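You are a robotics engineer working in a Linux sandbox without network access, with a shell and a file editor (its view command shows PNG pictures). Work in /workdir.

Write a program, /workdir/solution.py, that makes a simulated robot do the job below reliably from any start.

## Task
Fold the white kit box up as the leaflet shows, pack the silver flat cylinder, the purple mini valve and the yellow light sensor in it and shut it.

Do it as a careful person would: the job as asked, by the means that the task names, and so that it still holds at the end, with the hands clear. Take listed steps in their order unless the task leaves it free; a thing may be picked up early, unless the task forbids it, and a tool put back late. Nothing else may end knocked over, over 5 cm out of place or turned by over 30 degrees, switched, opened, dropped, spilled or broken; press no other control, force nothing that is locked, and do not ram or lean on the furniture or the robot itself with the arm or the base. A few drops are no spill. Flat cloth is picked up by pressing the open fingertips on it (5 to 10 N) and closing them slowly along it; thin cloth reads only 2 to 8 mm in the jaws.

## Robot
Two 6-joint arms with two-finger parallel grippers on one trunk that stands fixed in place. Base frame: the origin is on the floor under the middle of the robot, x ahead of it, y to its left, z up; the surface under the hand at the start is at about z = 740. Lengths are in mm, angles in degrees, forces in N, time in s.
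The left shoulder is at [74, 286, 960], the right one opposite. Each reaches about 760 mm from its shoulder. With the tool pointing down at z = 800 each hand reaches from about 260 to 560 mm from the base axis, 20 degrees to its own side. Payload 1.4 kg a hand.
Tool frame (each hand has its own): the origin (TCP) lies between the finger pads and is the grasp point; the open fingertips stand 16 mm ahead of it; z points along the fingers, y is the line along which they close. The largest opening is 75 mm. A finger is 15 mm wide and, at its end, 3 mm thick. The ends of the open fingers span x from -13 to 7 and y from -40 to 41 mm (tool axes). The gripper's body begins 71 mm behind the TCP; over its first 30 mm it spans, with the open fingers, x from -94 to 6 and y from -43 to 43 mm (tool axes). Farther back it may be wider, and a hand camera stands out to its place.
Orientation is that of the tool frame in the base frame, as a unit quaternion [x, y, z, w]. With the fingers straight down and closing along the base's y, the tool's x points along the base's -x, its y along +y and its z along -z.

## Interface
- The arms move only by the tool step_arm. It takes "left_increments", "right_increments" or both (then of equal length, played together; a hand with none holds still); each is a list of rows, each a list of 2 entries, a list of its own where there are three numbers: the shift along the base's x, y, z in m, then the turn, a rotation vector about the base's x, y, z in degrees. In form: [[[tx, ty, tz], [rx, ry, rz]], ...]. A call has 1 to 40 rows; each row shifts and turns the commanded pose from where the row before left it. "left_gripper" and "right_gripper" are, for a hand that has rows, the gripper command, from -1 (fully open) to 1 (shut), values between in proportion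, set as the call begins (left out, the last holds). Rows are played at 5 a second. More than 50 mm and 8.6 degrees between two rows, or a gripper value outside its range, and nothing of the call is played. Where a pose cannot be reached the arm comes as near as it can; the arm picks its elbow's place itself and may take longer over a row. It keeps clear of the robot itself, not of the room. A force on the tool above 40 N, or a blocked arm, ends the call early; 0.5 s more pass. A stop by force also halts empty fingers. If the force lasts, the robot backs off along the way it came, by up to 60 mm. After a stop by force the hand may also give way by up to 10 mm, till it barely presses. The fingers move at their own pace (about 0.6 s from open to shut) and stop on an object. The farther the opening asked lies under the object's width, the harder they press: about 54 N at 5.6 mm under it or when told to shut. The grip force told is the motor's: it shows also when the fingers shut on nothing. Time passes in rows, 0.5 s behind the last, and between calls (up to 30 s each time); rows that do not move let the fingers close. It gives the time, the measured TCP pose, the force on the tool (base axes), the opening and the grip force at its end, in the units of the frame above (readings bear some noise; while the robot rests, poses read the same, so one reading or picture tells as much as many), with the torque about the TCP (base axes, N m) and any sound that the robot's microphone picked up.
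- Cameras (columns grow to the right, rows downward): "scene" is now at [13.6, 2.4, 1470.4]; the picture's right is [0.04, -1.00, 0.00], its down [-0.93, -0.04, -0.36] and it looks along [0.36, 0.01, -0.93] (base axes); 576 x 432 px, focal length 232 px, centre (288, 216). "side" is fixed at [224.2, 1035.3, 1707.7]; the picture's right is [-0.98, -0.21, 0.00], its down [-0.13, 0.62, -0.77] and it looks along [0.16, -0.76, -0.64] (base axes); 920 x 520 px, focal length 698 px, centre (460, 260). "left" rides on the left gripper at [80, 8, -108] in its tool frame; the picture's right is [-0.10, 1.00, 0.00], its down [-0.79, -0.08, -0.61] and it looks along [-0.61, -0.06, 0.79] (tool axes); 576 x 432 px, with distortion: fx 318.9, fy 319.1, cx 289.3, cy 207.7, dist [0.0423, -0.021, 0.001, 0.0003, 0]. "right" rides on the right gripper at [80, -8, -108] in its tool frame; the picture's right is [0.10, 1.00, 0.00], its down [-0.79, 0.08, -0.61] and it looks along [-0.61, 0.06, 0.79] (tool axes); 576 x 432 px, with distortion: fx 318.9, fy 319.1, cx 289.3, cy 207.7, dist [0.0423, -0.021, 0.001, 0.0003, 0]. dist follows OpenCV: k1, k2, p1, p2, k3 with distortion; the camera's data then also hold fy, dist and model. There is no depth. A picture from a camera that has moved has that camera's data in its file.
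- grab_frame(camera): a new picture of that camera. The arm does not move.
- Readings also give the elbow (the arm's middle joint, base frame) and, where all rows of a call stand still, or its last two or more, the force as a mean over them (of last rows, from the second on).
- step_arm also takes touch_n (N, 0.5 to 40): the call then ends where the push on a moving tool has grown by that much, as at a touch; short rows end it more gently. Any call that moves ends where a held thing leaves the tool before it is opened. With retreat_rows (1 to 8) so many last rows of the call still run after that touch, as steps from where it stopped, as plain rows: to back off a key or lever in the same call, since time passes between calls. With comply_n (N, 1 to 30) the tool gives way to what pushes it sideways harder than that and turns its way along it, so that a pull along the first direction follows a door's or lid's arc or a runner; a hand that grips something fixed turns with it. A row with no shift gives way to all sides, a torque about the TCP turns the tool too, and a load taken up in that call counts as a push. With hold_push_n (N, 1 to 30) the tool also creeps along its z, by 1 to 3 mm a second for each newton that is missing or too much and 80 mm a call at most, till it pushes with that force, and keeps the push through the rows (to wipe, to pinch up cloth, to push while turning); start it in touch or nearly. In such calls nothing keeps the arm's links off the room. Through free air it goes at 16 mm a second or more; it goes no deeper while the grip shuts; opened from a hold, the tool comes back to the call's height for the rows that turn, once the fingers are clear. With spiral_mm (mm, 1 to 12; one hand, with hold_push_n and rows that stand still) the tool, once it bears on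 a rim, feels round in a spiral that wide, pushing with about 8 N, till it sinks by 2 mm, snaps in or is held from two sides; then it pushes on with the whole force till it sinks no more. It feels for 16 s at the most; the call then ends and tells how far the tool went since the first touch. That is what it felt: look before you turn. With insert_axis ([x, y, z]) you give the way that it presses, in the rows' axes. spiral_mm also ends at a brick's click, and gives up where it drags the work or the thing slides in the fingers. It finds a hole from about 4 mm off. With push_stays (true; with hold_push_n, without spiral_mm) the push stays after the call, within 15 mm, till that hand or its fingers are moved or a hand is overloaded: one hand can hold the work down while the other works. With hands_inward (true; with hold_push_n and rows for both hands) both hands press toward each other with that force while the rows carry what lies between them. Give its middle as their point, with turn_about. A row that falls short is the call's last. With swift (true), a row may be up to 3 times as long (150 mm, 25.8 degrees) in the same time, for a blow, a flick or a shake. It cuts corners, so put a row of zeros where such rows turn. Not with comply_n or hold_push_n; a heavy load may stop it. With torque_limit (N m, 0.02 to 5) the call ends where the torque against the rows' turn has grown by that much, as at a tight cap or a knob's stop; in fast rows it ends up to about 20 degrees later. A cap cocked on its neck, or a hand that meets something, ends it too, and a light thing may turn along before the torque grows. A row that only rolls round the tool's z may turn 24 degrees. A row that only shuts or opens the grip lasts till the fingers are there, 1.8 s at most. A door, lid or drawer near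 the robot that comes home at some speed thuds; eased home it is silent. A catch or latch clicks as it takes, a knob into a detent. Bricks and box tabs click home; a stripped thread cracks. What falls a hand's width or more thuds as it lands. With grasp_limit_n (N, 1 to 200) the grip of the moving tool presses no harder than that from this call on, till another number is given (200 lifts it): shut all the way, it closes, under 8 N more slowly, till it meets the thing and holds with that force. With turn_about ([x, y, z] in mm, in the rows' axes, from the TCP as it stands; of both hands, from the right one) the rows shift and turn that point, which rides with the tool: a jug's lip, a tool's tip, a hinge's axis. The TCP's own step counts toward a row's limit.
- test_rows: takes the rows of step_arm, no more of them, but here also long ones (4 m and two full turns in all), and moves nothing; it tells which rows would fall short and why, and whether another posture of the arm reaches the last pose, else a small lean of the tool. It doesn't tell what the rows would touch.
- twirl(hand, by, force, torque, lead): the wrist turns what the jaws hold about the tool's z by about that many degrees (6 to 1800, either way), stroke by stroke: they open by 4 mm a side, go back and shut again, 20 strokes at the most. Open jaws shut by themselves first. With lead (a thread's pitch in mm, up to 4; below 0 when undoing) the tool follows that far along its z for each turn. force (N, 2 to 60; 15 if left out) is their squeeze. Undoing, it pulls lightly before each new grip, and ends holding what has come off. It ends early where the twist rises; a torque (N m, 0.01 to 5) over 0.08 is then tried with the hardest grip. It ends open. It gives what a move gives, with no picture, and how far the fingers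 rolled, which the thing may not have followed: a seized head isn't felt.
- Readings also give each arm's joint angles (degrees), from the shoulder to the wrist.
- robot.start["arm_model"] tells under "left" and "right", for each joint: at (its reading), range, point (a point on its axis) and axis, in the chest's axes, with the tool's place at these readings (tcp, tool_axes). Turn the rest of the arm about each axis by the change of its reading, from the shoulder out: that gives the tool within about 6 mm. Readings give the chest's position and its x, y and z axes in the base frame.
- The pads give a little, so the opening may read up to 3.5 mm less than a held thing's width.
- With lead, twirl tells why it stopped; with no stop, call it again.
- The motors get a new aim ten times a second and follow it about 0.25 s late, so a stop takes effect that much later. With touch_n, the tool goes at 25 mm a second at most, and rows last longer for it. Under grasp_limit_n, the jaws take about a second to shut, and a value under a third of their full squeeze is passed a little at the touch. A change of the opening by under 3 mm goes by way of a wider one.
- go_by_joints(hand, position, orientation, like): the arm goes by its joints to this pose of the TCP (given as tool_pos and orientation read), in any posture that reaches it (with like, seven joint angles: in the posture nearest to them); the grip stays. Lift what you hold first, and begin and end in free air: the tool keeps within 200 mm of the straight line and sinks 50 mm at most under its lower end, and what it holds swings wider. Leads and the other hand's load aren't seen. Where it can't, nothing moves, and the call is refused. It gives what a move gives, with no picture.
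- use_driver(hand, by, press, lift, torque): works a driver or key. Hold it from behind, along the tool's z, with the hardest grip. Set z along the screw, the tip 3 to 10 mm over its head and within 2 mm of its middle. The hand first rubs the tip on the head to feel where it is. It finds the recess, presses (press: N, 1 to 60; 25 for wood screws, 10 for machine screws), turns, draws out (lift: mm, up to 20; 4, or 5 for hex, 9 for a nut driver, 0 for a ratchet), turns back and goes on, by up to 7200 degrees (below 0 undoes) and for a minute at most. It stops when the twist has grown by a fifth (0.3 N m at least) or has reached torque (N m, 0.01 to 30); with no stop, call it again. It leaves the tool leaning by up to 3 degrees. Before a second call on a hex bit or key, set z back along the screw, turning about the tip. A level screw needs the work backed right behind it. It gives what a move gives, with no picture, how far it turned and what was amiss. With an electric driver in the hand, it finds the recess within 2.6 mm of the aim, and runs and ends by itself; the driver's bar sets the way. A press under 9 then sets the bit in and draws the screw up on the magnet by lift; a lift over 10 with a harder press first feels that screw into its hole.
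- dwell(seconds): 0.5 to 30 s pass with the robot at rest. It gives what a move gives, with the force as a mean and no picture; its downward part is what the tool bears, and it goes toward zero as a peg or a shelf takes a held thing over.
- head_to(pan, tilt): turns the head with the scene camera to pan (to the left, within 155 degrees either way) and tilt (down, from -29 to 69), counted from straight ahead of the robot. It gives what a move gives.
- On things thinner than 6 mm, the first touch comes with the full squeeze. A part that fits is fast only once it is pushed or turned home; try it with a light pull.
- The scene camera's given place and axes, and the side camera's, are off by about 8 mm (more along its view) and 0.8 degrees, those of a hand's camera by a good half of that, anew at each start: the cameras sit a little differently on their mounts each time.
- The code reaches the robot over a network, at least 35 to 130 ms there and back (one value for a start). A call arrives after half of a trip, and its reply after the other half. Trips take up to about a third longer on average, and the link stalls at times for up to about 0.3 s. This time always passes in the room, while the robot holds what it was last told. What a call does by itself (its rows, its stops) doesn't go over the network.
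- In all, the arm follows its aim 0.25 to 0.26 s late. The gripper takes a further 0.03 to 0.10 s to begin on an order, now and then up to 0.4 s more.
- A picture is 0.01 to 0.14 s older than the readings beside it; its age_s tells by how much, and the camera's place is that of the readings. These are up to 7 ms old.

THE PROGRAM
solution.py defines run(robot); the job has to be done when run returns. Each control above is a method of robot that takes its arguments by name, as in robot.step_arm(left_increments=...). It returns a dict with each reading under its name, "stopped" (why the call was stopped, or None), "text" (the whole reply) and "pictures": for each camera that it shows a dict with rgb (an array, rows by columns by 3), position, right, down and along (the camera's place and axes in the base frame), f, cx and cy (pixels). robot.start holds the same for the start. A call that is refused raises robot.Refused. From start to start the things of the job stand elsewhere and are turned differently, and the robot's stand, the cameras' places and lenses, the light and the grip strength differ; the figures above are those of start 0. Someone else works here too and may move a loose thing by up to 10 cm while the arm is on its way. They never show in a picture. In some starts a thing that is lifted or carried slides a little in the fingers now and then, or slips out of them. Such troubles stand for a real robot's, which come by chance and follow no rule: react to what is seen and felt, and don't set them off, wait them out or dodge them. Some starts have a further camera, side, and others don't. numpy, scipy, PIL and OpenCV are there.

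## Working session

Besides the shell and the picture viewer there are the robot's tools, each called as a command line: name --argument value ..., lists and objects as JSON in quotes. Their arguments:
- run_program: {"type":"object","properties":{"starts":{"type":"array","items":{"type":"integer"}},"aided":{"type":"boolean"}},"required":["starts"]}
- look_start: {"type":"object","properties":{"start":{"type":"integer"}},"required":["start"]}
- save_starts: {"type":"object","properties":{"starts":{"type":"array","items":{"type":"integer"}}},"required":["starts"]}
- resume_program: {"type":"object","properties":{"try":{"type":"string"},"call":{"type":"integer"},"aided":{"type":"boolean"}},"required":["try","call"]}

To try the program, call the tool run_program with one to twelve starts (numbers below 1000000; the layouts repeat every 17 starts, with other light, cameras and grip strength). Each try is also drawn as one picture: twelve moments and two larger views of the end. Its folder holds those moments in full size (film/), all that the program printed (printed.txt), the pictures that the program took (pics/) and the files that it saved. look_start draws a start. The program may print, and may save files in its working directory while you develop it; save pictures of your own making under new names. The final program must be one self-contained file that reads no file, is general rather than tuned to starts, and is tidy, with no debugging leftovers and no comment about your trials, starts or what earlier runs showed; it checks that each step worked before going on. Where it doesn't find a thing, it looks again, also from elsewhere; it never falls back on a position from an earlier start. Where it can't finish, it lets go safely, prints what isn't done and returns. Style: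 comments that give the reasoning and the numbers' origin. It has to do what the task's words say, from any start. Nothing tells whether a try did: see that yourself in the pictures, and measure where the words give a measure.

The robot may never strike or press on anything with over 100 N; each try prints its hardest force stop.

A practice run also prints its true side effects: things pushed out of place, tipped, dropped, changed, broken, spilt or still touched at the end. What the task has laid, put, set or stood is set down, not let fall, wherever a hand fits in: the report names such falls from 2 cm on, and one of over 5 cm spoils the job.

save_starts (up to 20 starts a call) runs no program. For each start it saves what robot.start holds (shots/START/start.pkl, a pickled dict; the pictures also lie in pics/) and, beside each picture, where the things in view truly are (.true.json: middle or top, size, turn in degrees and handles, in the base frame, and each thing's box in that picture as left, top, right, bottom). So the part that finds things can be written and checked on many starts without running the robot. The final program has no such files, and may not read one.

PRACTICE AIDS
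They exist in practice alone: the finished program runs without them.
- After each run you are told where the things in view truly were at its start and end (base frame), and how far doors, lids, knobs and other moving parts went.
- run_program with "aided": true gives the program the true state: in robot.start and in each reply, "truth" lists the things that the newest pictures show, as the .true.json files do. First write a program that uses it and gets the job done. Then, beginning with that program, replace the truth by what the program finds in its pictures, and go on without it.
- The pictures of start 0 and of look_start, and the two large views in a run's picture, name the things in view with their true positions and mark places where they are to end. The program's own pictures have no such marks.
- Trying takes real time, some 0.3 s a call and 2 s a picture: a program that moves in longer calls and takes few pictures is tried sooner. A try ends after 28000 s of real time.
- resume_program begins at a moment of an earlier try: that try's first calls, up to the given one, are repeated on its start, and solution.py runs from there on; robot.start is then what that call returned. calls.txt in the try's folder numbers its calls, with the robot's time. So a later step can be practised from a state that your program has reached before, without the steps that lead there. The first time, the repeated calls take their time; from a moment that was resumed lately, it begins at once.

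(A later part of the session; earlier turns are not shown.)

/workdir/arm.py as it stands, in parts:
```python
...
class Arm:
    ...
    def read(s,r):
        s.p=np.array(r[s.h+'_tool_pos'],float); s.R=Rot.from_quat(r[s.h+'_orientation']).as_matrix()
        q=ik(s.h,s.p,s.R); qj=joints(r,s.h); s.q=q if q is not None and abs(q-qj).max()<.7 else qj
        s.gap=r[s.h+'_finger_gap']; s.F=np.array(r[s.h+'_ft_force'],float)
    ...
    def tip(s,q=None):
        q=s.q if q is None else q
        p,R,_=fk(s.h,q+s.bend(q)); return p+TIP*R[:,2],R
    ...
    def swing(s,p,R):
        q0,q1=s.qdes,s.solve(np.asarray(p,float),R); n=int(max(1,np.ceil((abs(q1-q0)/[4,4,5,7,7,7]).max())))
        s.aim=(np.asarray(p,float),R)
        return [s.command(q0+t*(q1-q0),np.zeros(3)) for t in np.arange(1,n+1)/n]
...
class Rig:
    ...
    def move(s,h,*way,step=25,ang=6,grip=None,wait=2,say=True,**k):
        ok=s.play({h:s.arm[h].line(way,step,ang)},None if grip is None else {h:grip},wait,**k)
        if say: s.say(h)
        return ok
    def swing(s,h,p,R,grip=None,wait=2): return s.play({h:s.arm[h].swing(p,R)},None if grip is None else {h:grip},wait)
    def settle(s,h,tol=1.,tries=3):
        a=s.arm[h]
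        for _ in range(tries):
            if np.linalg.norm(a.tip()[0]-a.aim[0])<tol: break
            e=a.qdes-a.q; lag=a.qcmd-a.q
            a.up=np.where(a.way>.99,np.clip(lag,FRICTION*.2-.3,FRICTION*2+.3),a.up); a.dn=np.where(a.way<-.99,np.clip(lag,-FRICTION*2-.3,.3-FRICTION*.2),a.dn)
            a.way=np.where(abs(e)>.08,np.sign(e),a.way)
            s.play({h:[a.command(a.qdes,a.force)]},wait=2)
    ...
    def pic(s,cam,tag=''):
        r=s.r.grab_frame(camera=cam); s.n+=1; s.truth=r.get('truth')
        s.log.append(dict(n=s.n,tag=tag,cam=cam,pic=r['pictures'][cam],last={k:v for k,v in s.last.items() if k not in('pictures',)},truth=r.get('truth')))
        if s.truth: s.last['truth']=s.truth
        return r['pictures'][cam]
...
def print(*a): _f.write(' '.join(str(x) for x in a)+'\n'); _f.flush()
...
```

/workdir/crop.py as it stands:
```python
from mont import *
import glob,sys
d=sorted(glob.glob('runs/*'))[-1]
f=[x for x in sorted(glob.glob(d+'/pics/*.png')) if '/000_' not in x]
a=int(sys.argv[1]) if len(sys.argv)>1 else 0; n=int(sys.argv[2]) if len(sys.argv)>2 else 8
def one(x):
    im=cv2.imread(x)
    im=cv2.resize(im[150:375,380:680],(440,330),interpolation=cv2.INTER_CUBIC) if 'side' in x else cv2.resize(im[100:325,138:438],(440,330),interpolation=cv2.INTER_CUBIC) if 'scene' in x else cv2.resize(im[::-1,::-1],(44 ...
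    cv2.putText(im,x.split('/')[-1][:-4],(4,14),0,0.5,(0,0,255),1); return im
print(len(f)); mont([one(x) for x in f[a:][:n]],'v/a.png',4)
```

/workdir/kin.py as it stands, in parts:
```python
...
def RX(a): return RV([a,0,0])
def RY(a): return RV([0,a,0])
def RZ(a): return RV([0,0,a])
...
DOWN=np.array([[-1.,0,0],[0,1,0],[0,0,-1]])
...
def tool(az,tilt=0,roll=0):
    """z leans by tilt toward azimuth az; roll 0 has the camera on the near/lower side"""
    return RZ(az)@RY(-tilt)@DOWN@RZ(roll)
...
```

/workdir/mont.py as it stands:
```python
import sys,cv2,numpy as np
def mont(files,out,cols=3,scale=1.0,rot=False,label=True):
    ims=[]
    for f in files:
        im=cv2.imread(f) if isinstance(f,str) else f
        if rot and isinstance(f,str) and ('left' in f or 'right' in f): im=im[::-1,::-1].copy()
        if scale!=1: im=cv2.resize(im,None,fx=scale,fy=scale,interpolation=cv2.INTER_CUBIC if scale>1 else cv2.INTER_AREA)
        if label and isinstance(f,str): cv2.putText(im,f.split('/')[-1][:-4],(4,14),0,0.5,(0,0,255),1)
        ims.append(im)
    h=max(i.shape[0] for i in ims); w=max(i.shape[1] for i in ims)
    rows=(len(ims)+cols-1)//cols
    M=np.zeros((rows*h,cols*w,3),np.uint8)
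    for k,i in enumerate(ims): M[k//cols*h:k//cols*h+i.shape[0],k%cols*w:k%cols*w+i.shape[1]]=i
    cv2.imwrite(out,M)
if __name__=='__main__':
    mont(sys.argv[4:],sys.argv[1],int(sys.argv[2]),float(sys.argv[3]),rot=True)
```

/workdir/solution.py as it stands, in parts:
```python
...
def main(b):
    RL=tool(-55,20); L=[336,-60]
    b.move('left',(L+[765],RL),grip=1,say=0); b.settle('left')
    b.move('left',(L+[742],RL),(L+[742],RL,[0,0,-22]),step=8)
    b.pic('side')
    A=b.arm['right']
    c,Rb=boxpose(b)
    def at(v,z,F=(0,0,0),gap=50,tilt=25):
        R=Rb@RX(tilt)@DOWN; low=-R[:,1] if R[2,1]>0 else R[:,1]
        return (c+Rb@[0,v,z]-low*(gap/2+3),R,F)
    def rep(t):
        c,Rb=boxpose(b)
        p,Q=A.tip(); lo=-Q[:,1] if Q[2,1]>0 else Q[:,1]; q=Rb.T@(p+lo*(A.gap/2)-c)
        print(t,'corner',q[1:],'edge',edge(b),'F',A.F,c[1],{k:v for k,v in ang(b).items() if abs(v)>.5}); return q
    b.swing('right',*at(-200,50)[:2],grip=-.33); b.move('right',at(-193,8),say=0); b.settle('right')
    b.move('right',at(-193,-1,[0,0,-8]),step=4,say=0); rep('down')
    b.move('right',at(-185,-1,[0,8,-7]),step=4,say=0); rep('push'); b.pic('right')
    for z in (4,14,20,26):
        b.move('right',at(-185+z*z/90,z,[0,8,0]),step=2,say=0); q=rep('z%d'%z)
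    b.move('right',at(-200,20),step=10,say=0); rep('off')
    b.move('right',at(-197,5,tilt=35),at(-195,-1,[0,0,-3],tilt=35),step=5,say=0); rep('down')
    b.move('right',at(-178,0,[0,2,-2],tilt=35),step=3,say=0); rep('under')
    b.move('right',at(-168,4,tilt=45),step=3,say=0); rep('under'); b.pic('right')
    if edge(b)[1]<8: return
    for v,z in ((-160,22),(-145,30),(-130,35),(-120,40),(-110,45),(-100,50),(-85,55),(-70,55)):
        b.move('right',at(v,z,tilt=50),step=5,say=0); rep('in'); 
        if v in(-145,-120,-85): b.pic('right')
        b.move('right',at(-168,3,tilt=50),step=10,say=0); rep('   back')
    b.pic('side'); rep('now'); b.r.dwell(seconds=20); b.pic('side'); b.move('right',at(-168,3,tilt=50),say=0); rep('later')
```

run_program --starts '[0]' --aided true

```text
start 0: the program ran to its end; ended at 33 s after 21 calls; force stops 0; side effects: kit box is still touched; picture: runs/013_start0/film.png
truly, at the start (base frame, mm): white kit box middle [336.0, -121.0, 741.0], turned -1.0 degrees; silver flat cylinder middle [525.0, 406.0, 749.0], turned 67.0 degrees; white kit box inside top [336.0, -119.0, 743.0], turned -1.0 degrees; purple mini valve middle [571.0, -339.0, 749.0], turned -53.0 degrees; yellow light sensor middle [548.0, -484.0, 749.0], turned 134.0 degrees; white kit box left lid wing middle [234.0, 90.0, 741.0], turned to 0.0 degrees (shut 90.0, open 0.0); white kit box left back ear middle [223.0, -14.0, 741.0], turned to 0.0 degrees (shut 90.0, open 0.0); white kit box lid middle [340.0, 85.0, 741.0], turned to 0.0 degrees (shut 90.0, open 0.0); white kit box back wall middle [338.0, -15.0, 741.0], turned to -0.0 degrees (shut 90.0, open 0.0); white kit box lid flap middle [341.0, 181.0, 741.0], turned to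 0.0 degrees (shut 90.0, open 0.0); white kit box left side middle [221.0, -119.0, 741.0], turned to 0.0 degrees (shut 90.0, open 0.0); white kit box right lid wing middle [445.0, 87.0, 741.0], turned to 0.0 degrees (shut 90.0, open 0.0); white kit box right back ear middle [453.0, -17.0, 741.0], turned to 0.0 degrees (shut 90.0, open 0.0); white kit box right side middle [452.0, -123.0, 741.0], turned to 0.0 degrees (shut 90.0, open 0.0); white kit box left front ear middle [219.0, -227.0, 741.0], turned to -0.0 degrees (shut 90.0, open 0.0); white kit box inner wall middle [334.0, -281.0, 741.0], turned to 0.0 degrees (shut 90.0, open 0.0)
truly, at the end (base frame, mm): white kit box middle [336.0, -121.0, 741.0], turned -1.0 degrees; silver flat cylinder middle [525.0, 406.0, 749.0], turned 67.0 degrees; white kit box inside top [337.0, -119.0, 743.0], turned -1.0 degrees; purple mini valve middle [571.0, -339.0, 749.0], turned -53.0 degrees; yellow light sensor middle [548.0, -484.0, 749.0], turned 134.0 degrees; white kit box inner wall middle [334.0, -281.0, 742.0], turned to 0.0 degrees (shut 90.0, open 0.0); white kit box back wall middle [338.0, -15.0, 741.0], turned to 0.1 degrees (shut 90.0, open 0.0); white kit box wall top middle [334.0, -254.0, 742.0], turned to -0.1 degrees (shut 90.0, open 0.0); white kit box front wall middle [335.0, -227.0, 742.0], turned to 0.0 degrees (shut 90.0, open 0.0); white kit box left back ear middle [223.0, -14.0, 742.0], turned to 0.1 degrees (shut 90.0, open 0.0); white kit box right front ear middle [450.0, -230.0, 742.0], turned to -0.0 degrees (shut 90.0, open 0.0); white kit box left side middle [221.0, -119.0, 742.0], turned to 0.1 degrees (shut 90.0, open 0.0); white kit box right back ear middle [454.0, -17.0, 742.0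], turned to 0.1 degrees (shut 90.0, open 0.0); white kit box right side middle [452.0, -122.0, 742.0], turned to 0.1 degrees (shut 90.0, open 0.0); white kit box lid middle [340.0, 85.0, 742.0], turned to -0.1 degrees (shut 90.0, open 0.0); white kit box left front ear middle [219.0, -226.0, 742.0], turned to -0.0 degrees (shut 90.0, open 0.0)
truly, parts that move: white kit box left lid wing turns from 90 (shut) to 0 (open) degrees: 0 at the start, 0 to 0 on the way, 0 at the end; white kit box left back ear turns from 90 (shut) to 0 (open) degrees: 0 at the start, 0 to 0.1 on the way, 0.1 at the end; white kit box lid turns from 90 (shut) to 0 (open) degrees: 0 at the start, -0.1 to 0 on the way, -0.1 at the end; white kit box back wall turns from 90 (shut) to 0 (open) degrees: -0 at the start, -0 to 0.1 on the way, 0.1 at the end; white kit box lid flap turns from 90 (shut) to 0 (open) degrees: 0 at the start, 0 to 0 on the way, 0 at the end; white kit box left side turns from 90 (shut) to 0 (open) degrees: 0 at the start, 0 to 0.1 on the way, 0.1 at the end; white kit box right lid wing turns from 90 (shut) to 0 (open) degrees: 0 at the start, 0 to 0 on the way, -0 at the end; white kit box right back ear turns from 90 (shut) to 0 (open) degrees: 0 at the start, 0 to 0.1 on the way, 0.1 at the end
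```

```bash
cd /workdir; ./lg; python3 crop.py 0 12
```

```text
5 l tip [330.3 -52.5 739.2] err [-5.7 7.5 -2.8] [1.2 1.1 -0. ] F [-1.3 0. 25. ] gap 0.0
down corner [-193.9 -0.9] edge [-184.5 0. ] F [0.5 -1.2 8.6] -121.0 {}
push corner [-180.4 0. ] edge [-184.5 0. ] F [2.3 -9.5 3.1] -121.0 {}
z4 corner [-178.8 6.1] edge [-184.4 3.3] F [3.3 -10.1 -3.2] -121.0 {'inner wall': 0.8, 'wall top': 0.9, 'front wall': 1.0}
z14 corner [-177.7 14.4] edge [-183.7 11.9] F [0.7 -8.1 -2.6] -121.0 {'inner wall': 3, 'wall top': 3.3, 'front wall': 3.5}
z20 corner [-176.5 21. ] edge [-182.3 18.9] F [0.4 -8.8 -4.4] -121.0 {'inner wall': 5.2, 'wall top': 5.6, 'front wall': 5.2}
z26 corner [-173.8 28.1] edge [-180. 26.4] F [-0.6 -9.5 -2.3] -121.0 {'inner wall': 8.1, 'wall top': 8.7, 'front wall': 6.6}
off corner [-196.5 25.7] edge [-184.5 -0.1] F [-4.7 2.9 1.5] -121.0 {}
down corner [-195.5 -0.8] edge [-184.5 -0.1] F [1.2 -1.9 4.2] -121.0 {}
under corner [-181.1 0.2] edge [-184.5 -0.1] F [5. -7.8 -1.7] -121.0 {}
under corner [-167.8 8.8] edge [-184.5 -0.1] F [-5. 3.4 2.9] -121.0 {}

3
```

```bash
cd /workdir; cat > e.py <<'E'
def boxpose(b):
    t={x['name']:x for x in b.last['truth']}['white kit box']; return np.array(t['centre'][:2]+[740.]),RZ(t['yaw'])
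def ang(b): return {t['name'][14:]:t['now'] for t in b.last['truth'] if 'now' in t}
def main(b):
    RL=tool(-75,25); L=[330,-70]
    b.move('left',(L+[765],RL),grip=1,say=0); b.settle('left')
    b.move('left',(L+[742],RL),(L+[742],RL,[0,0,-22]),step=8)
    b.pic('side')
    A=b.arm['right']
    c,Rb=boxpose(b); G=70
    def at(u,z,F=(0,0,0),tilt=14,v=-50):
        R=Rb@RY(tilt)@tool(90); low=R[:,1]*np.sign(R[0,1])
        return (c+Rb@[u,v,z]-low*(G/2),R,F)
    def arc(a,f,r=48.5,tilt=14):
        t=np.radians(a); e=np.array([np.cos(t),0,np.sin(t)]); n=np.array([-e[2],0,e[0]])
        return at(91.5+r*e[0],r*e[2]+.5,-f*e+n*min(11*t,6)*(f>0),tilt)
    def rep(t):
        c,Rb=boxpose(b)
        p,Q=A.tip(); lo=Q[:,1]*np.sign(Q[0,1]); q=Rb.T@(p+lo*(A.gap/2)-c)
        print(t,'corner',q,'polar',np.array([np.hypot(q[0]-91.5,q[2]),np.degrees(np.arctan2(q[2],q[0]-91.5))]),'F',A.F,c[:2],{k:v for k,v in ang(b).items() if abs(v)>.5}); return q
    b.swing('right',*at(152,50)[:2],grip=1-G/37.5); b.move('right',at(150,8),say=0); b.settle('right')
    b.move('right',at(150,-1,[0,0,-8]),step=4,say=0); rep('down')
    b.move('right',at(140,-1,[-12,0,-7]),step=4,say=0); rep('push'); b.pic('right')
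    for a in (4,10,20,30,40,50):
        b.move('right',arc(a,13),step=2,say=0); q=rep('a%d'%a)
    b.pic('side')
    b.move('right',arc(50,0,60),step=4,say=0); rep('off')
    b.move('right',at(160,30),at(160,2),at(150,2),step=8,say=0); rep('down'); b.pic('right')
    if ang(b)['right side']<5: return
    for a in (45,60,75,90,105,120):
        b.move('right',*[arc(x,0,38) for x in range(10,a+1,5)],step=5,say=0); rep('in%d'%a)
        if a in(90,120): b.pic('side')
        b.move('right',*[arc(x,0,38) for x in range(a,10,-10)],at(140,3),step=10,say=0); rep('   back')
    b.pic('side'); rep('now'); b.r.dwell(seconds=20); b.pic('side'); b.move('right',at(140,3),say=0); rep('later')
E
cat kin.py arm.py e.py > solution.py
```

```text
(no output)
```

run_program --starts '[0]' --aided true

```text
start 0: the program ran to its end; ended at 34 s after 24 calls; force stops 0; side effects: kit box is still touched; kit box right side is still touched; picture: runs/014_start0/film.png
truly, at the start (base frame, mm): white kit box middle [336.0, -121.0, 741.0], turned -1.0 degrees; silver flat cylinder middle [525.0, 406.0, 749.0], turned 67.0 degrees; white kit box inside top [336.0, -119.0, 743.0], turned -1.0 degrees; purple mini valve middle [571.0, -339.0, 749.0], turned -53.0 degrees; yellow light sensor middle [548.0, -484.0, 749.0], turned 134.0 degrees; white kit box left lid wing middle [234.0, 90.0, 741.0], turned to 0.0 degrees (shut 90.0, open 0.0); white kit box left back ear middle [223.0, -14.0, 741.0], turned to 0.0 degrees (shut 90.0, open 0.0); white kit box lid middle [340.0, 85.0, 741.0], turned to 0.0 degrees (shut 90.0, open 0.0); white kit box back wall middle [338.0, -15.0, 741.0], turned to -0.0 degrees (shut 90.0, open 0.0); white kit box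 lid flap middle [341.0, 181.0, 741.0], turned to 0.0 degrees (shut 90.0, open 0.0); white kit box left side middle [221.0, -119.0, 741.0], turned to 0.0 degrees (shut 90.0, open 0.0); white kit box right lid wing middle [445.0, 87.0, 741.0], turned to 0.0 degrees (shut 90.0, open 0.0); white kit box right back ear middle [453.0, -17.0, 741.0], turned to 0.0 degrees (shut 90.0, open 0.0); white kit box right side middle [452.0, -123.0, 741.0], turned to 0.0 degrees (shut 90.0, open 0.0); white kit box left front ear middle [219.0, -227.0, 741.0], turned to -0.0 degrees (shut 90.0, open 0.0); white kit box inner wall middle [334.0, -281.0, 741.0], turned to 0.0 degrees (shut 90.0, open 0.0)
truly, at the end (base frame, mm): white kit box middle [336.0, -121.0, 741.0], turned -1.0 degrees; silver flat cylinder middle [525.0, 406.0, 749.0], turned 67.0 degrees; white kit box inside top [336.0, -119.0, 743.0], turned -1.0 degrees; purple mini valve middle [571.0, -339.0, 749.0], turned -53.0 degrees; yellow light sensor middle [548.0, -484.0, 749.0], turned 134.0 degrees; white kit box back wall middle [338.0, -15.0, 741.0], turned to 0.1 degrees (shut 90.0, open 0.0); white kit box right front ear middle [450.0, -230.0, 742.0], turned to 0.1 degrees (shut 90.0, open 0.0); white kit box right side middle [452.0, -123.0, 741.0], turned to 0.1 degrees (shut 90.0, open 0.0); white kit box front wall middle [334.0, -227.0, 742.0], turned to 0.0 degrees (shut 90.0, open 0.0); white kit box wall top middle [334.0, -254.0, 742.0], turned to -0.0 degrees (shut 90.0, open 0.0); white kit box left back ear middle [223.0, -14.0, 742.0], turned to 0.1 degrees (shut 90.0, open 0.0); white kit box left side middle [221.0, -119.0, 742.0], turned to 0.1 degrees (shut 90.0, open 0.0); white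 kit box inner wall middle [333.0, -281.0, 742.0], turned to -0.0 degrees (shut 90.0, open 0.0); white kit box right back ear middle [453.0, -18.0, 742.0], turned to 0.1 degrees (shut 90.0, open 0.0); white kit box lid middle [340.0, 85.0, 742.0], turned to -0.1 degrees (shut 90.0, open 0.0); white kit box left lid wing middle [234.0, 90.0, 742.0], turned to 0.0 degrees (shut 90.0, open 0.0)
truly, parts that move: white kit box left lid wing turns from 90 (shut) to 0 (open) degrees: 0 at the start, 0 to 0 on the way, 0 at the end; white kit box left back ear turns from 90 (shut) to 0 (open) degrees: 0 at the start, 0 to 0.1 on the way, 0.1 at the end; white kit box lid turns from 90 (shut) to 0 (open) degrees: 0 at the start, -0.1 to 0 on the way, -0.1 at the end; white kit box back wall turns from 90 (shut) to 0 (open) degrees: -0 at the start, -0 to 0.1 on the way, 0.1 at the end; white kit box lid flap turns from 90 (shut) to 0 (open) degrees: 0 at the start, 0 to 0 on the way, 0 at the end; white kit box left side turns from 90 (shut) to 0 (open) degrees: 0 at the start, 0 to 0.1 on the way, 0.1 at the end; white kit box right lid wing turns from 90 (shut) to 0 (open) degrees: 0 at the start, 0 to 0 on the way, -0 at the end; white kit box right back ear turns from 90 (shut) to 0 (open) degrees: 0 at the start, 0 to 0.1 on the way, 0.1 at the end
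```

```bash
cd /workdir; ./lg; python3 crop.py 0 12
```

```text
5 l tip [326.4 -64.1 738.9] err [-3.6 5.9 -3.1] [1.3 0.4 -0.1] F [-2.3 3. 26.2] gap 0.0
down corner [161.6 -44.7 2.7] polar [70.2 2.2] F [-2. 0.7 10.1] [336. -121.] {}
STOP ['right hand out of reach, approached as far as the arm can: row 4 (row 4: the arm would meet the other arm; short by 15.0 mm and 3.0 degrees)']
push corner [140. -42.8 3.4] polar [48.6 4. ] F [11.1 3.1 7.3] [336. -121.] {}
STOP ['right hand out of reach, approached as far as the arm can: row 1 (row 1: the arm would meet the other arm; short by 22.0 mm and 5.0 degrees)']
a4 corner [136.6 -42.8 3.3] polar [45.2 4.1] F [11. 1.8 6.1] [336. -121.] {}
STOP ['right hand out of reach, approached as far as the arm can: row 1 (row 1: the arm would meet the other arm; short by 18.0 mm and 3.0 degrees)']
a10 corner [136.5 -42.8 3.3] polar [45.1 4.2] F [10.1 1.8 7. ] [336. -121.] {}
STOP ['right hand out of reach, approached as far as the arm can: row 1 (row 1: the arm would meet the other arm; short by 17.0 mm and 2.0 degrees)']
a20 corner [136.3 -42.9 3.3] polar [44.9 4.2] F [11.7 2.3 6.4] [336. -121.] {}
STOP ['right hand out of reach, approached as far as the arm can: row 1 (row 1: the arm would meet the other arm; short by 15.0 mm and 1.0 degrees)']
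a30 corner [136.1 -42.9 3.2] polar [44.7 4.1] F [11. 1.2 6.4] [336. -121.] {}
STOP ['right hand out of reach, approached as far as the arm can: row 1 (row 1: the arm would meet the other arm; short by 11.0 mm and 0.0 degrees)']
a40 corner [133.5 -43.1 3.5] polar [42.1 4.7] F [10.2 1.1 5.7] [336. -121.] {}
STOP ['right hand out of reach, approached as far as the arm can: row 1 (row 1: the arm would meet the other arm; short by 11.0 mm and 0.0 degrees)']
a50 corner [133.4 -43.1 3.5] polar [42. 4.7] F [7.8 0. 6.1] [336. -121.] {}
off corner [88.1 -66.5 27.8] polar [28. 97.] F [9.8 1.9 -5.8] [336. -121.] {}
down corner [96.7 -63.6 7.5] polar [9.1 55.2] F [9.4 3.1 3. ] [336. -121.] {}

4
```

```bash
cd /workdir; cat > e.py <<'E'
def boxpose(b):
    t={x['name']:x for x in b.last['truth']}['white kit box']; return np.array(t['centre'][:2]+[740.]),RZ(t['yaw'])
def ang(b): return {t['name'][14:]:t['now'] for t in b.last['truth'] if 'now' in t}
def main(b):
    RL=tool(-65,25); L=[336,-60]
    b.move('left',(L+[765],RL),grip=1,say=0); b.settle('left')
    b.move('left',(L+[742],RL),(L+[742],RL,[0,0,-18]),step=8)
    b.pic('side')
    A=b.arm['right']
    c,Rb=boxpose(b); G=70; U=113
    def at(v,z,F=(0,0,0),tilt=25):
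        R=Rb@RX(tilt)@DOWN; low=-R[:,1] if R[2,1]>0 else R[:,1]
        return (c+Rb@[U,v,z]-low*(G/2+1.5),R,F)
    def arc(a,f,r=62,tilt=25):
        t=np.radians(a); e=np.array([0,-np.cos(t),np.sin(t)]); n=np.array([0,np.sin(t),np.cos(t)])
        return at(-78.3+r*e[1],r*e[2]+.5,-f*e+n*min(2.5*t,1.5)*(f>0),tilt)
    def rep(t):
        c,Rb=boxpose(b)
        p,Q=A.tip(); lo=-Q[:,1] if Q[2,1]>0 else Q[:,1]; q=Rb.T@(p+lo*(A.gap/2)-c)
        print(t,'corner',q,'polar',np.array([np.hypot(q[1]+78.3,q[2]),np.degrees(np.arctan2(q[2],-q[1]-78.3))]),'F',A.F,c[:2],{k:v for k,v in ang(b).items() if abs(v)>.5}); return q
    b.swing('right',*at(-155,50)[:2],grip=1-G/37.5); b.move('right',at(-150,8),say=0); b.settle('right')
    b.move('right',at(-150,-1,[0,0,-8]),step=4,say=0); rep('down')
    b.move('right',at(-141,-1,[0,6,-6]),step=4,say=0); rep('push'); b.pic('right')
    for a in (4,10,20,30,40,50):
        b.move('right',arc(a,5),step=2,say=0); q=rep('a%d'%a)
    b.pic('right')
    b.move('right',arc(50,0,75),step=4,say=0); rep('off')
    b.move('right',at(-160,30),at(-160,3),at(-150,3),step=8,say=0); rep('down'); b.pic('right')
    if ang(b)['right front ear']<5: return
    for a in (45,60,75,90,105,120,135):
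        b.move('right',*[arc(x,0,52) for x in range(10,a+1,5)],step=5,say=0); rep('in%d'%a)
        if a in(90,120): b.pic('right')
        b.move('right',*[arc(x,0,52) for x in range(a,10,-10)],at(-140,4),step=10,say=0); rep('   back')
    b.pic('right'); rep('now'); b.r.dwell(seconds=20); b.pic('right'); b.move('right',at(-140,4),say=0); rep('later')
E
cat kin.py arm.py e.py > solution.py
```

```text
(no output)
```

run_program --starts '[0]' --aided true

```text
start 0: the program ran to its end; ended at 35 s after 21 calls; force stops 0; side effects: kit box is still touched; picture: runs/015_start0/film.png
truly, at the start (base frame, mm): white kit box middle [336.0, -121.0, 741.0], turned -1.0 degrees; silver flat cylinder middle [525.0, 406.0, 749.0], turned 67.0 degrees; white kit box inside top [336.0, -119.0, 743.0], turned -1.0 degrees; purple mini valve middle [571.0, -339.0, 749.0], turned -53.0 degrees; yellow light sensor middle [548.0, -484.0, 749.0], turned 134.0 degrees; white kit box left lid wing middle [234.0, 90.0, 741.0], turned to 0.0 degrees (shut 90.0, open 0.0); white kit box left back ear middle [223.0, -14.0, 741.0], turned to 0.0 degrees (shut 90.0, open 0.0); white kit box lid middle [340.0, 85.0, 741.0], turned to 0.0 degrees (shut 90.0, open 0.0); white kit box back wall middle [338.0, -15.0, 741.0], turned to -0.0 degrees (shut 90.0, open 0.0); white kit box lid flap middle [341.0, 181.0, 741.0], turned to 0.0 degrees (shut 90.0, open 0.0); white kit box left side middle [221.0, -119.0, 741.0], turned to 0.0 degrees (shut 90.0, open 0.0); white kit box right lid wing middle [445.0, 87.0, 741.0], turned to 0.0 degrees (shut 90.0, open 0.0); white kit box right back ear middle [453.0, -17.0, 741.0], turned to 0.0 degrees (shut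 90.0, open 0.0); white kit box right side middle [452.0, -123.0, 741.0], turned to 0.0 degrees (shut 90.0, open 0.0); white kit box left front ear middle [219.0, -227.0, 741.0], turned to -0.0 degrees (shut 90.0, open 0.0); white kit box inner wall middle [334.0, -281.0, 741.0], turned to 0.0 degrees (shut 90.0, open 0.0)
truly, at the end (base frame, mm): white kit box middle [337.0, -121.0, 741.0], turned -1.0 degrees; silver flat cylinder middle [525.0, 406.0, 749.0], turned 67.0 degrees; white kit box inside top [337.0, -119.0, 743.0], turned -1.0 degrees; purple mini valve middle [571.0, -339.0, 749.0], turned -53.0 degrees; yellow light sensor middle [548.0, -484.0, 749.0], turned 134.0 degrees; white kit box right front ear middle [451.0, -229.0, 742.0], turned to 0.7 degrees (shut 90.0, open 0.0); white kit box back wall middle [338.0, -15.0, 741.0], turned to 0.2 degrees (shut 90.0, open 0.0); white kit box left back ear middle [223.0, -14.0, 742.0], turned to 0.1 degrees (shut 90.0, open 0.0); white kit box wall top middle [336.0, -254.0, 742.0], turned to -0.0 degrees (shut 90.0, open 0.0); white kit box front wall middle [336.0, -226.0, 742.0], turned to 0.0 degrees (shut 90.0, open 0.0); white kit box inner wall middle [335.0, -281.0, 742.0], turned to -0.0 degrees (shut 90.0, open 0.0); white kit box left side middle [221.0, -119.0, 742.0], turned to 0.1 degrees (shut 90.0, open 0.0); white kit box right back ear middle [453.0, -16.0, 742.0], turned to 0.2 degrees (shut 90.0, open 0.0); white kit box right side middle [453.0, -122.0, 742.0], turned to 0.1 degrees (shut 90.0, open 0.0); white kit box lid middle [339.0, 86.0, 742.0], turned to -0.2 degrees (shut 90.0, open 0.0); white kit box left lid wing middle [234.0, 90.0, 742.0], turned to 0.0 degrees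 (shut 90.0, open 0.0)
truly, parts that move: white kit box left lid wing turns from 90 (shut) to 0 (open) degrees: 0 at the start, 0 to 0 on the way, 0 at the end; white kit box left back ear turns from 90 (shut) to 0 (open) degrees: 0 at the start, 0 to 0.1 on the way, 0.1 at the end; white kit box lid turns from 90 (shut) to 0 (open) degrees: 0 at the start, -0.2 to 0 on the way, -0.2 at the end; white kit box back wall turns from 90 (shut) to 0 (open) degrees: -0 at the start, -0 to 0.2 on the way, 0.2 at the end; white kit box lid flap turns from 90 (shut) to 0 (open) degrees: 0 at the start, 0 to 0 on the way, 0 at the end; white kit box left side turns from 90 (shut) to 0 (open) degrees: 0 at the start, 0 to 0.1 on the way, 0.1 at the end; white kit box right lid wing turns from 90 (shut) to 0 (open) degrees: 0 at the start, 0 to 0 on the way, -0 at the end; white kit box right back ear turns from 90 (shut) to 0 (open) degrees: 0 at the start, 0 to 0.2 on the way, 0.2 at the end
```

```bash
cd /workdir; ./lg; python3 crop.py 0 12
```

```text
4 l tip [332.8 -54. 741. ] err [-3.2 6. -1. ] [1. 0.3 0.1] F [-0.8 2.9 22.8] gap 0.0
down corner [111.5 -150.9 -1.9] polar [72.6 -1.5] F [1.4 -0.4 11. ] [336. -121.] {}
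push corner [111.8 -145.1 -0.7] polar [66.8 -0.6] F [1.9 -9.1 8.6] [336. -121.] {}
a4 corner [112.5 -133.9 3.3] polar [55.7 3.4] F [5.3 -2.9 -3.8] [337. -120.] {'right front ear': 1.2}
a10 corner [107.7 -116.2 12.2] polar [39.8 17.8] F [1.1 -1.4 -4.1] [337. -120.] {'right front ear': 0.7}
a20 corner [109.9 -114.8 22.2] polar [42.7 31.4] F [3.2 -1.3 -4. ] [337. -120.] {'right front ear': 0.7}
a30 corner [107.4 -108.9 31. ] polar [43.6 45.4] F [3. -1.6 -2.8] [337. -120.] {'right front ear': 0.7}
a40 corner [106.3 -103.9 36.8] polar [44.9 55.2] F [-0.2 -1.4 -4.5] [337. -120.] {'right front ear': 0.7}
a50 corner [106.4 -99.6 41.8] polar [46.9 63. ] F [0.2 -0.4 -4.8] [337. -120.] {'right front ear': 0.7}
off corner [110.1 -122.4 56.6] polar [71.7 52.1] F [-0.4 0.6 -3.2] [337. -120.] {'right front ear': 0.7}
down corner [115.7 -147. 5.7] polar [69. 4.7] F [3.6 -1.5 -0.3] [337. -121.] {'right front ear': 0.7}

4
```

```bash
cd /workdir; python3 - <<'P'
s=open('e.py').read()
s=s.replace("""b.move('right',at(-141,-1,[0,6,-6]),step=4,say=0); rep('push'); b.pic('right')""","""b.move('right',at(-137,-1,[0,5,-4]),at(-137,-1,[0,9,-4]),step=4,say=0); q=rep('push'); b.pic('right'); O[:]=q[1]+140.5,q[2]
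    b.move('right',arc(2,7),step=4,say=0); q=rep('push')""")
s=s.replace("return at(-78.3+r*e[1],r*e[2]+.5,","return at(-78.3+r*e[1]+O[0],r*e[2]+O[1],").replace("G=70;","O=np.zeros(2); G=70;")
s=s.replace("np.hypot(q[1]+78.3,q[2]),np.degrees(np.arctan2(q[2],-q[1]-78.3))","np.hypot(q[1]+78.3-O[0],q[2]-O[1]),np.degrees(np.arctan2(q[2]-O[1],-q[1]+O[0]-78.3))")
s=s.replace("arc(a,5)","arc(a,6)")
open('e.py','w').write(s)
P
cat kin.py arm.py e.py > solution.py
```

```text
(no output)
```

run_program --starts '[0]' --aided true

```text
start 0: the program ran to its end; ended at 38 s after 23 calls; force stops 0; side effects: kit box is still touched; picture: runs/016_start0/film.png
truly, at the start (base frame, mm): white kit box middle [336.0, -121.0, 741.0], turned -1.0 degrees; silver flat cylinder middle [525.0, 406.0, 749.0], turned 67.0 degrees; white kit box inside top [336.0, -119.0, 743.0], turned -1.0 degrees; purple mini valve middle [571.0, -339.0, 749.0], turned -53.0 degrees; yellow light sensor middle [548.0, -484.0, 749.0], turned 134.0 degrees; white kit box left lid wing middle [234.0, 90.0, 741.0], turned to 0.0 degrees (shut 90.0, open 0.0); white kit box left back ear middle [223.0, -14.0, 741.0], turned to 0.0 degrees (shut 90.0, open 0.0); white kit box lid middle [340.0, 85.0, 741.0], turned to 0.0 degrees (shut 90.0, open 0.0); white kit box back wall middle [338.0, -15.0, 741.0], turned to -0.0 degrees (shut 90.0, open 0.0); white kit box lid flap middle [341.0, 181.0, 741.0], turned to 0.0 degrees (shut 90.0, open 0.0); white kit box left side middle [221.0, -119.0, 741.0], turned to 0.0 degrees (shut 90.0, open 0.0); white kit box right lid wing middle [445.0, 87.0, 741.0], turned to 0.0 degrees (shut 90.0, open 0.0); white kit box right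 back ear middle [453.0, -17.0, 741.0], turned to 0.0 degrees (shut 90.0, open 0.0); white kit box right side middle [452.0, -123.0, 741.0], turned to 0.0 degrees (shut 90.0, open 0.0); white kit box left front ear middle [219.0, -227.0, 741.0], turned to -0.0 degrees (shut 90.0, open 0.0); white kit box inner wall middle [334.0, -281.0, 741.0], turned to 0.0 degrees (shut 90.0, open 0.0)
truly, at the end (base frame, mm): white kit box middle [338.0, -119.0, 741.0], turned 0.0 degrees; silver flat cylinder middle [525.0, 406.0, 749.0], turned 67.0 degrees; white kit box inside top [338.0, -117.0, 743.0], turned 0.0 degrees; purple mini valve middle [571.0, -339.0, 749.0], turned -53.0 degrees; yellow light sensor middle [548.0, -484.0, 749.0], turned 134.0 degrees; white kit box back wall middle [338.0, -13.0, 741.0], turned to 0.2 degrees (shut 90.0, open 0.0); white kit box right front ear middle [455.0, -225.0, 742.0], turned to 0.7 degrees (shut 90.0, open 0.0); white kit box left back ear middle [222.0, -15.0, 742.0], turned to 0.1 degrees (shut 90.0, open 0.0); white kit box wall top middle [340.0, -252.0, 742.0], turned to -0.0 degrees (shut 90.0, open 0.0); white kit box front wall middle [339.0, -225.0, 742.0], turned to 0.2 degrees (shut 90.0, open 0.0); white kit box inner wall middle [340.0, -279.0, 742.0], turned to -0.0 degrees (shut 90.0, open 0.0); white kit box left side middle [223.0, -120.0, 742.0], turned to 0.2 degrees (shut 90.0, open 0.0); white kit box right back ear middle [453.0, -13.0, 742.0], turned to 0.1 degrees (shut 90.0, open 0.0); white kit box right side middle [454.0, -118.0, 742.0], turned to 0.1 degrees (shut 90.0, open 0.0); white kit box lid middle [337.0, 87.0, 742.0], turned to -0.2 degrees (shut 90.0, open 0.0); white kit box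 left lid wing middle [231.0, 90.0, 742.0], turned to 0.0 degrees (shut 90.0, open 0.0)
truly, parts that move: white kit box left lid wing turns from 90 (shut) to 0 (open) degrees: 0 at the start, 0 to 0 on the way, 0 at the end; white kit box left back ear turns from 90 (shut) to 0 (open) degrees: 0 at the start, 0 to 0.1 on the way, 0.1 at the end; white kit box lid turns from 90 (shut) to 0 (open) degrees: 0 at the start, -0.2 to 0 on the way, -0.2 at the end; white kit box back wall turns from 90 (shut) to 0 (open) degrees: -0 at the start, -0 to 0.2 on the way, 0.2 at the end; white kit box lid flap turns from 90 (shut) to 0 (open) degrees: 0 at the start, 0 to 0 on the way, 0 at the end; white kit box left side turns from 90 (shut) to 0 (open) degrees: 0 at the start, 0 to 0.2 on the way, 0.2 at the end; white kit box right lid wing turns from 90 (shut) to 0 (open) degrees: 0 at the start, 0 to 0 on the way, -0 at the end; white kit box right back ear turns from 90 (shut) to 0 (open) degrees: 0 at the start, 0 to 0.1 on the way, 0.1 at the end
```

```bash
cd /workdir; ./lg; python3 crop.py 0 12
```

```text
4 l tip [332.3 -53.4 740.7] err [-3.7 6.6 -1.3] [1.2 0.4 0.2] F [0. 2.2 22.8] gap 0.0
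down corner [113.2 -150.5 -1.8] polar [72.2 -1.4] F [-2.3 -0.2 10.8] [336. -121.] {}
push corner [110.2 -132.4 -0. ] polar [54.1 -0. ] F [4.1 -6.6 2.9] [338. -119.] {}
push corner [110.3 -132.1 1.4] polar [61.9 1.4] F [8.6 -7.1 -3.3] [338. -119.] {}
a4 corner [109.4 -132.2 1.4] polar [62. 1.3] F [5. -5.4 -2.8] [338. -119.] {}
a10 corner [104.5 -105.9 12. ] polar [37.7 18.7] F [1.1 -1. -4.2] [338. -119.] {'right front ear': 0.7}
a20 corner [105.9 -104.4 21.6] polar [40.5 32.3] F [3. -0.6 -4.4] [338. -119.] {'right front ear': 0.7}
a30 corner [104.1 -101.1 28.5] polar [42.1 42.7] F [1. -0.4 -3.7] [338. -119.] {'right front ear': 0.7}
a40 corner [103.3 -95.7 35.3] polar [43.6 54.2] F [1.5 -0.9 -3.7] [338. -119.] {'right front ear': 0.7}
a50 corner [104.4 -92.8 41.9] polar [47.6 61.7] F [-0.3 -1.1 -4.6] [338. -119.] {'right front ear': 0.7}
off corner [107. -117. 55.5] polar [72.6 49.9] F [-0.6 0.5 -3.5] [338. -119.] {'right front ear': 0.7}
down corner [109. -151.3 4.6] polar [81.2 3.3] F [3.7 -1. 0.2] [338. -119.] {'right front ear': 0.7}

4
```

```bash
cd /workdir; python3 -c "
from mont import *
import glob
f=[sorted(glob.glob('runs/016*/pics/*right.png'))[1],sorted(glob.glob('runs/013*/pics/*right.png'))[1],sorted(glob.glob('runs/015*/pics/*right.png'))[1]]
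print(f)
mont([cv2.resize(cv2.imread(x)[::-1,::-1][180:330,300:480],None,fx=3.5,fy=3.5,interpolation=cv2.INTER_CUBIC) for x in f],'v/a.png',3)"
```

```text
['runs/016_start0/pics/015_right.png', 'runs/013_start0/pics/015_right.png', 'runs/015_start0/pics/014_right.png']
```

View /workdir/v/a.png

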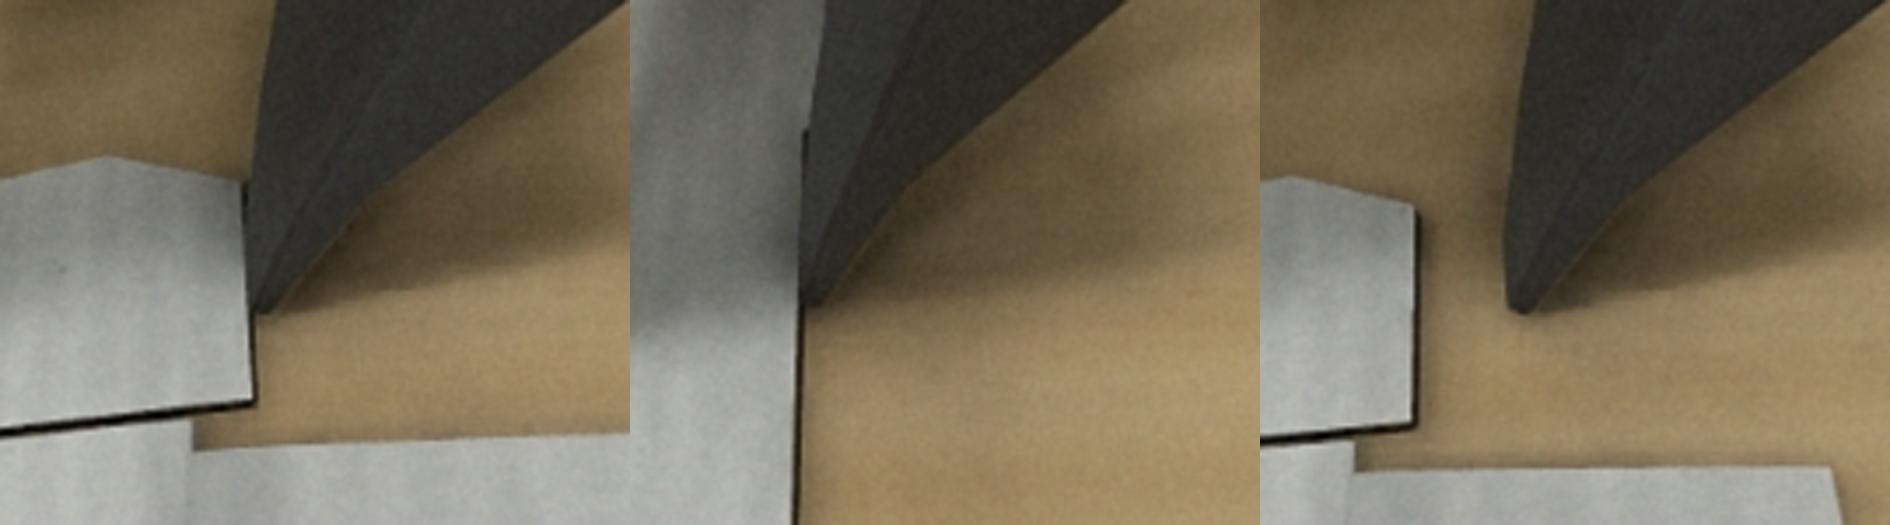

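```bash
cd /workdir; cat > e.py <<'E'
def boxpose(b):
    t={x['name']:x for x in b.last['truth']}['white kit box']; return np.array(t['centre'][:2]+[740.]),RZ(t['yaw'])
def ang(b): return {t['name'][14:]:t['now'] for t in b.last['truth'] if 'now' in t}
def edge(b):
    a=ang(b); s=np.radians(np.cumsum([a.get('front wall',0),a.get('wall top',0),a.get('inner wall',0)])); L=np.array([48,7,48.])
    return np.array([-81.5-L@np.cos(s),L@np.sin(s)])
def main(b):
    RL=tool(-65,28); L=[336,-60]
    b.move('left',(L+[765],RL),grip=1,say=0); b.settle('left')
    b.move('left',(L+[742],RL),(L+[742],RL,[0,0,-22]),step=8)
    b.pic('side')
    A=b.arm['right']
    c,Rb=boxpose(b); G=70
    def at(v,z,F=(0,0,0),tilt=25):
        R=Rb@RX(tilt)@DOWN; low=-R[:,1] if R[2,1]>0 else R[:,1]
        return (c+Rb@[0,v,z]-low*(G/2+3),R,F)
    def rep(t):
        c,Rb=boxpose(b)
        p,Q=A.tip(); lo=-Q[:,1] if Q[2,1]>0 else Q[:,1]; q=Rb.T@(p+lo*(A.gap/2)-c)
        print(t,'corner',q[1:],'edge',edge(b),'F',A.F,c[1],{k:v for k,v in ang(b).items() if abs(v)>.5}); return q
    b.swing('right',*at(-200,50)[:2],grip=1-G/37.5); b.move('right',at(-193,8),say=0); b.settle('right')
    b.move('right',at(-193,-1,[0,0,-8]),step=4,say=0); rep('down')
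    b.move('right',at(-185,-1,[0,9,-6]),step=4,say=0); rep('push'); b.pic('right')
    for z in (4,14,20,26,32,40,48):
        b.move('right',at(-185+z*z/90,z,[0,10,0],25+z/2),step=2,say=0); q=rep('z%d'%z)
        if q[2]<edge(b)[1]-4 or q[2]>edge(b)[1]+9: break
    b.pic('side')
    if q[2]>edge(b)[1]+9: return
    if q[2]>edge(b)[1]-4:
        b.move('right',at(-190,30,tilt=50),at(-195,5,tilt=50),step=5,say=0); rep('off')
        if edge(b)[1]<6: return
    b.move('right',at(-172,4,tilt=50),step=3,say=0); rep('under'); b.pic('right')
    for v,z in ((-150,25),(-135,30),(-120,35),(-110,40),(-100,42),(-85,42),(-70,42),(-55,35)):
        b.move('right',at(v,z,tilt=40),step=5,say=0); rep('in'); 
        if v in(-135,-110,-85): b.pic('side')
        b.move('right',at(-172,4,tilt=50),step=10,say=0); rep('   back')
    b.pic('side'); rep('now'); b.r.dwell(seconds=20); b.pic('side'); b.move('right',at(-172,4,tilt=50),say=0); rep('later')
E
cat kin.py arm.py e.py > solution.py
```

```text
(no output)
```

run_program --starts '[0]' --aided true

```text
start 0: the program ran to its end; ended at 20 s after 14 calls; force stops 0; side effects: kit box is still touched; picture: runs/017_start0/film.png
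truly, at the start (base frame, mm): white kit box middle [336.0, -121.0, 741.0], turned -1.0 degrees; silver flat cylinder middle [525.0, 406.0, 749.0], turned 67.0 degrees; white kit box inside top [336.0, -119.0, 743.0], turned -1.0 degrees; purple mini valve middle [571.0, -339.0, 749.0], turned -53.0 degrees; yellow light sensor middle [548.0, -484.0, 749.0], turned 134.0 degrees; white kit box left lid wing middle [234.0, 90.0, 741.0], turned to 0.0 degrees (shut 90.0, open 0.0); white kit box left back ear middle [223.0, -14.0, 741.0], turned to 0.0 degrees (shut 90.0, open 0.0); white kit box lid middle [340.0, 85.0, 741.0], turned to 0.0 degrees (shut 90.0, open 0.0); white kit box back wall middle [338.0, -15.0, 741.0], turned to -0.0 degrees (shut 90.0, open 0.0); white kit box lid flap middle [341.0, 181.0, 741.0], turned to 0.0 degrees (shut 90.0, open 0.0); white kit box left side middle [221.0, -119.0, 741.0], turned to 0.0 degrees (shut 90.0, open 0.0); white kit box right lid wing middle [445.0, 87.0, 741.0], turned to 0.0 degrees (shut 90.0, open 0.0); white kit box right back ear middle [453.0, -17.0, 741.0], turned to 0.0 degrees (shut 90.0, open 0.0); white kit box right side middle [452.0, -123.0, 741.0], turned to 0.0 degrees (shut 90.0, open 0.0); white kit box left front ear middle [219.0, -227.0, 741.0], turned to -0.0 degrees (shut 90.0, open 0.0); white kit box inner wall middle [334.0, -281.0, 741.0], turned to 0.0 degrees (shut 90.0, open 0.0)
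truly, at the end (base frame, mm): white kit box middle [336.0, -121.0, 741.0], turned -1.0 degrees; silver flat cylinder middle [525.0, 406.0, 749.0], turned 67.0 degrees; white kit box inside top [337.0, -119.0, 743.0], turned -1.0 degrees; purple mini valve middle [571.0, -339.0, 749.0], turned -53.0 degrees; yellow light sensor middle [548.0, -484.0, 749.0], turned 134.0 degrees; white kit box back wall middle [338.0, -15.0, 741.0], turned to 0.1 degrees (shut 90.0, open 0.0); white kit box wall top middle [334.0, -254.0, 742.0], turned to 0.3 degrees (shut 90.0, open 0.0); white kit box front wall middle [335.0, -227.0, 741.0], turned to -0.0 degrees (shut 90.0, open 0.0); white kit box inner wall middle [334.0, -281.0, 742.0], turned to 0.3 degrees (shut 90.0, open 0.0); white kit box left back ear middle [223.0, -14.0, 741.0], turned to 0.1 degrees (shut 90.0, open 0.0); white kit box left front ear middle [219.0, -227.0, 742.0], turned to -0.0 degrees (shut 90.0, open 0.0); white kit box right front ear middle [450.0, -230.0, 742.0], turned to -0.0 degrees (shut 90.0, open 0.0); white kit box left side middle [221.0, -119.0, 742.0], turned to 0.1 degrees (shut 90.0, open 0.0); white kit box right back ear middle [454.0, -17.0, 741.0], turned to 0.1 degrees (shut 90.0, open 0.0); white kit box lid middle [340.0, 85.0, 742.0], turned to -0.1 degrees (shut 90.0, open 0.0); white kit box right side middle [452.0, -123.0, 742.0], turned to 0.1 degrees (shut 90.0, open 0.0)
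truly, parts that move: white kit box left lid wing turns from 90 (shut) to 0 (open) degrees: 0 at the start, 0 to 0 on the way, 0 at the end; white kit box left back ear turns from 90 (shut) to 0 (open) degrees: 0 at the start, 0 to 0.1 on the way, 0.1 at the end; white kit box lid turns from 90 (shut) to 0 (open) degrees: 0 at the start, -0.1 to 0 on the way, -0.1 at the end; white kit box back wall turns from 90 (shut) to 0 (open) degrees: -0 at the start, -0 to 0.1 on the way, 0.1 at the end; white kit box lid flap turns from 90 (shut) to 0 (open) degrees: 0 at the start, 0 to 0 on the way, 0 at the end; white kit box left side turns from 90 (shut) to 0 (open) degrees: 0 at the start, 0 to 0.1 on the way, 0.1 at the end; white kit box right lid wing turns from 90 (shut) to 0 (open) degrees: 0 at the start, 0 to 0 on the way, -0 at the end; white kit box right back ear turns from 90 (shut) to 0 (open) degrees: 0 at the start, 0 to 0.1 on the way, 0.1 at the end
```

```bash
cd /workdir; ./lg; python3 crop.py 0 12
```

```text
5 l tip [329.6 -50.1 735.9] err [-6.4 9.9 -6.1] [2.2 1.1 -0.2] F [-2.1 2.1 25.8] gap 0.0
down corner [-192.6 -0.8] edge [-184.5 0. ] F [-1.9 -1.9 9.5] -121.0 {}
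push corner [-180.6 0.3] edge [-184.5 0. ] F [3.6 -10.5 2.8] -121.0 {}
z4 corner [-146. 16.5] edge [-184.5 0.5] F [1.7 -0.9 -3.7] -121.0 {}

3
```

```bash
cd /workdir; python3 - <<'P'
s=open('e.py').read()
s=s.replace("G=70","G=50").replace("tilt=25)","tilt=50)").replace("[0,10,0],25+z/2)","[0,8,0],50+z/4)").replace("[0,9,-6]","[0,8,-4]").replace("RL=tool(-65,28)","RL=tool(-55,20)").replace("-22]","-18]")
s=s.replace("(4,14,20,26,32,40,48)","(4,14,24,32,40,48,56,62)").replace("-185+z*z/90","-185+z*z/110")
open('e.py','w').write(s)
P
cat kin.py arm.py e.py > solution.py
```

```text
(no output)
```

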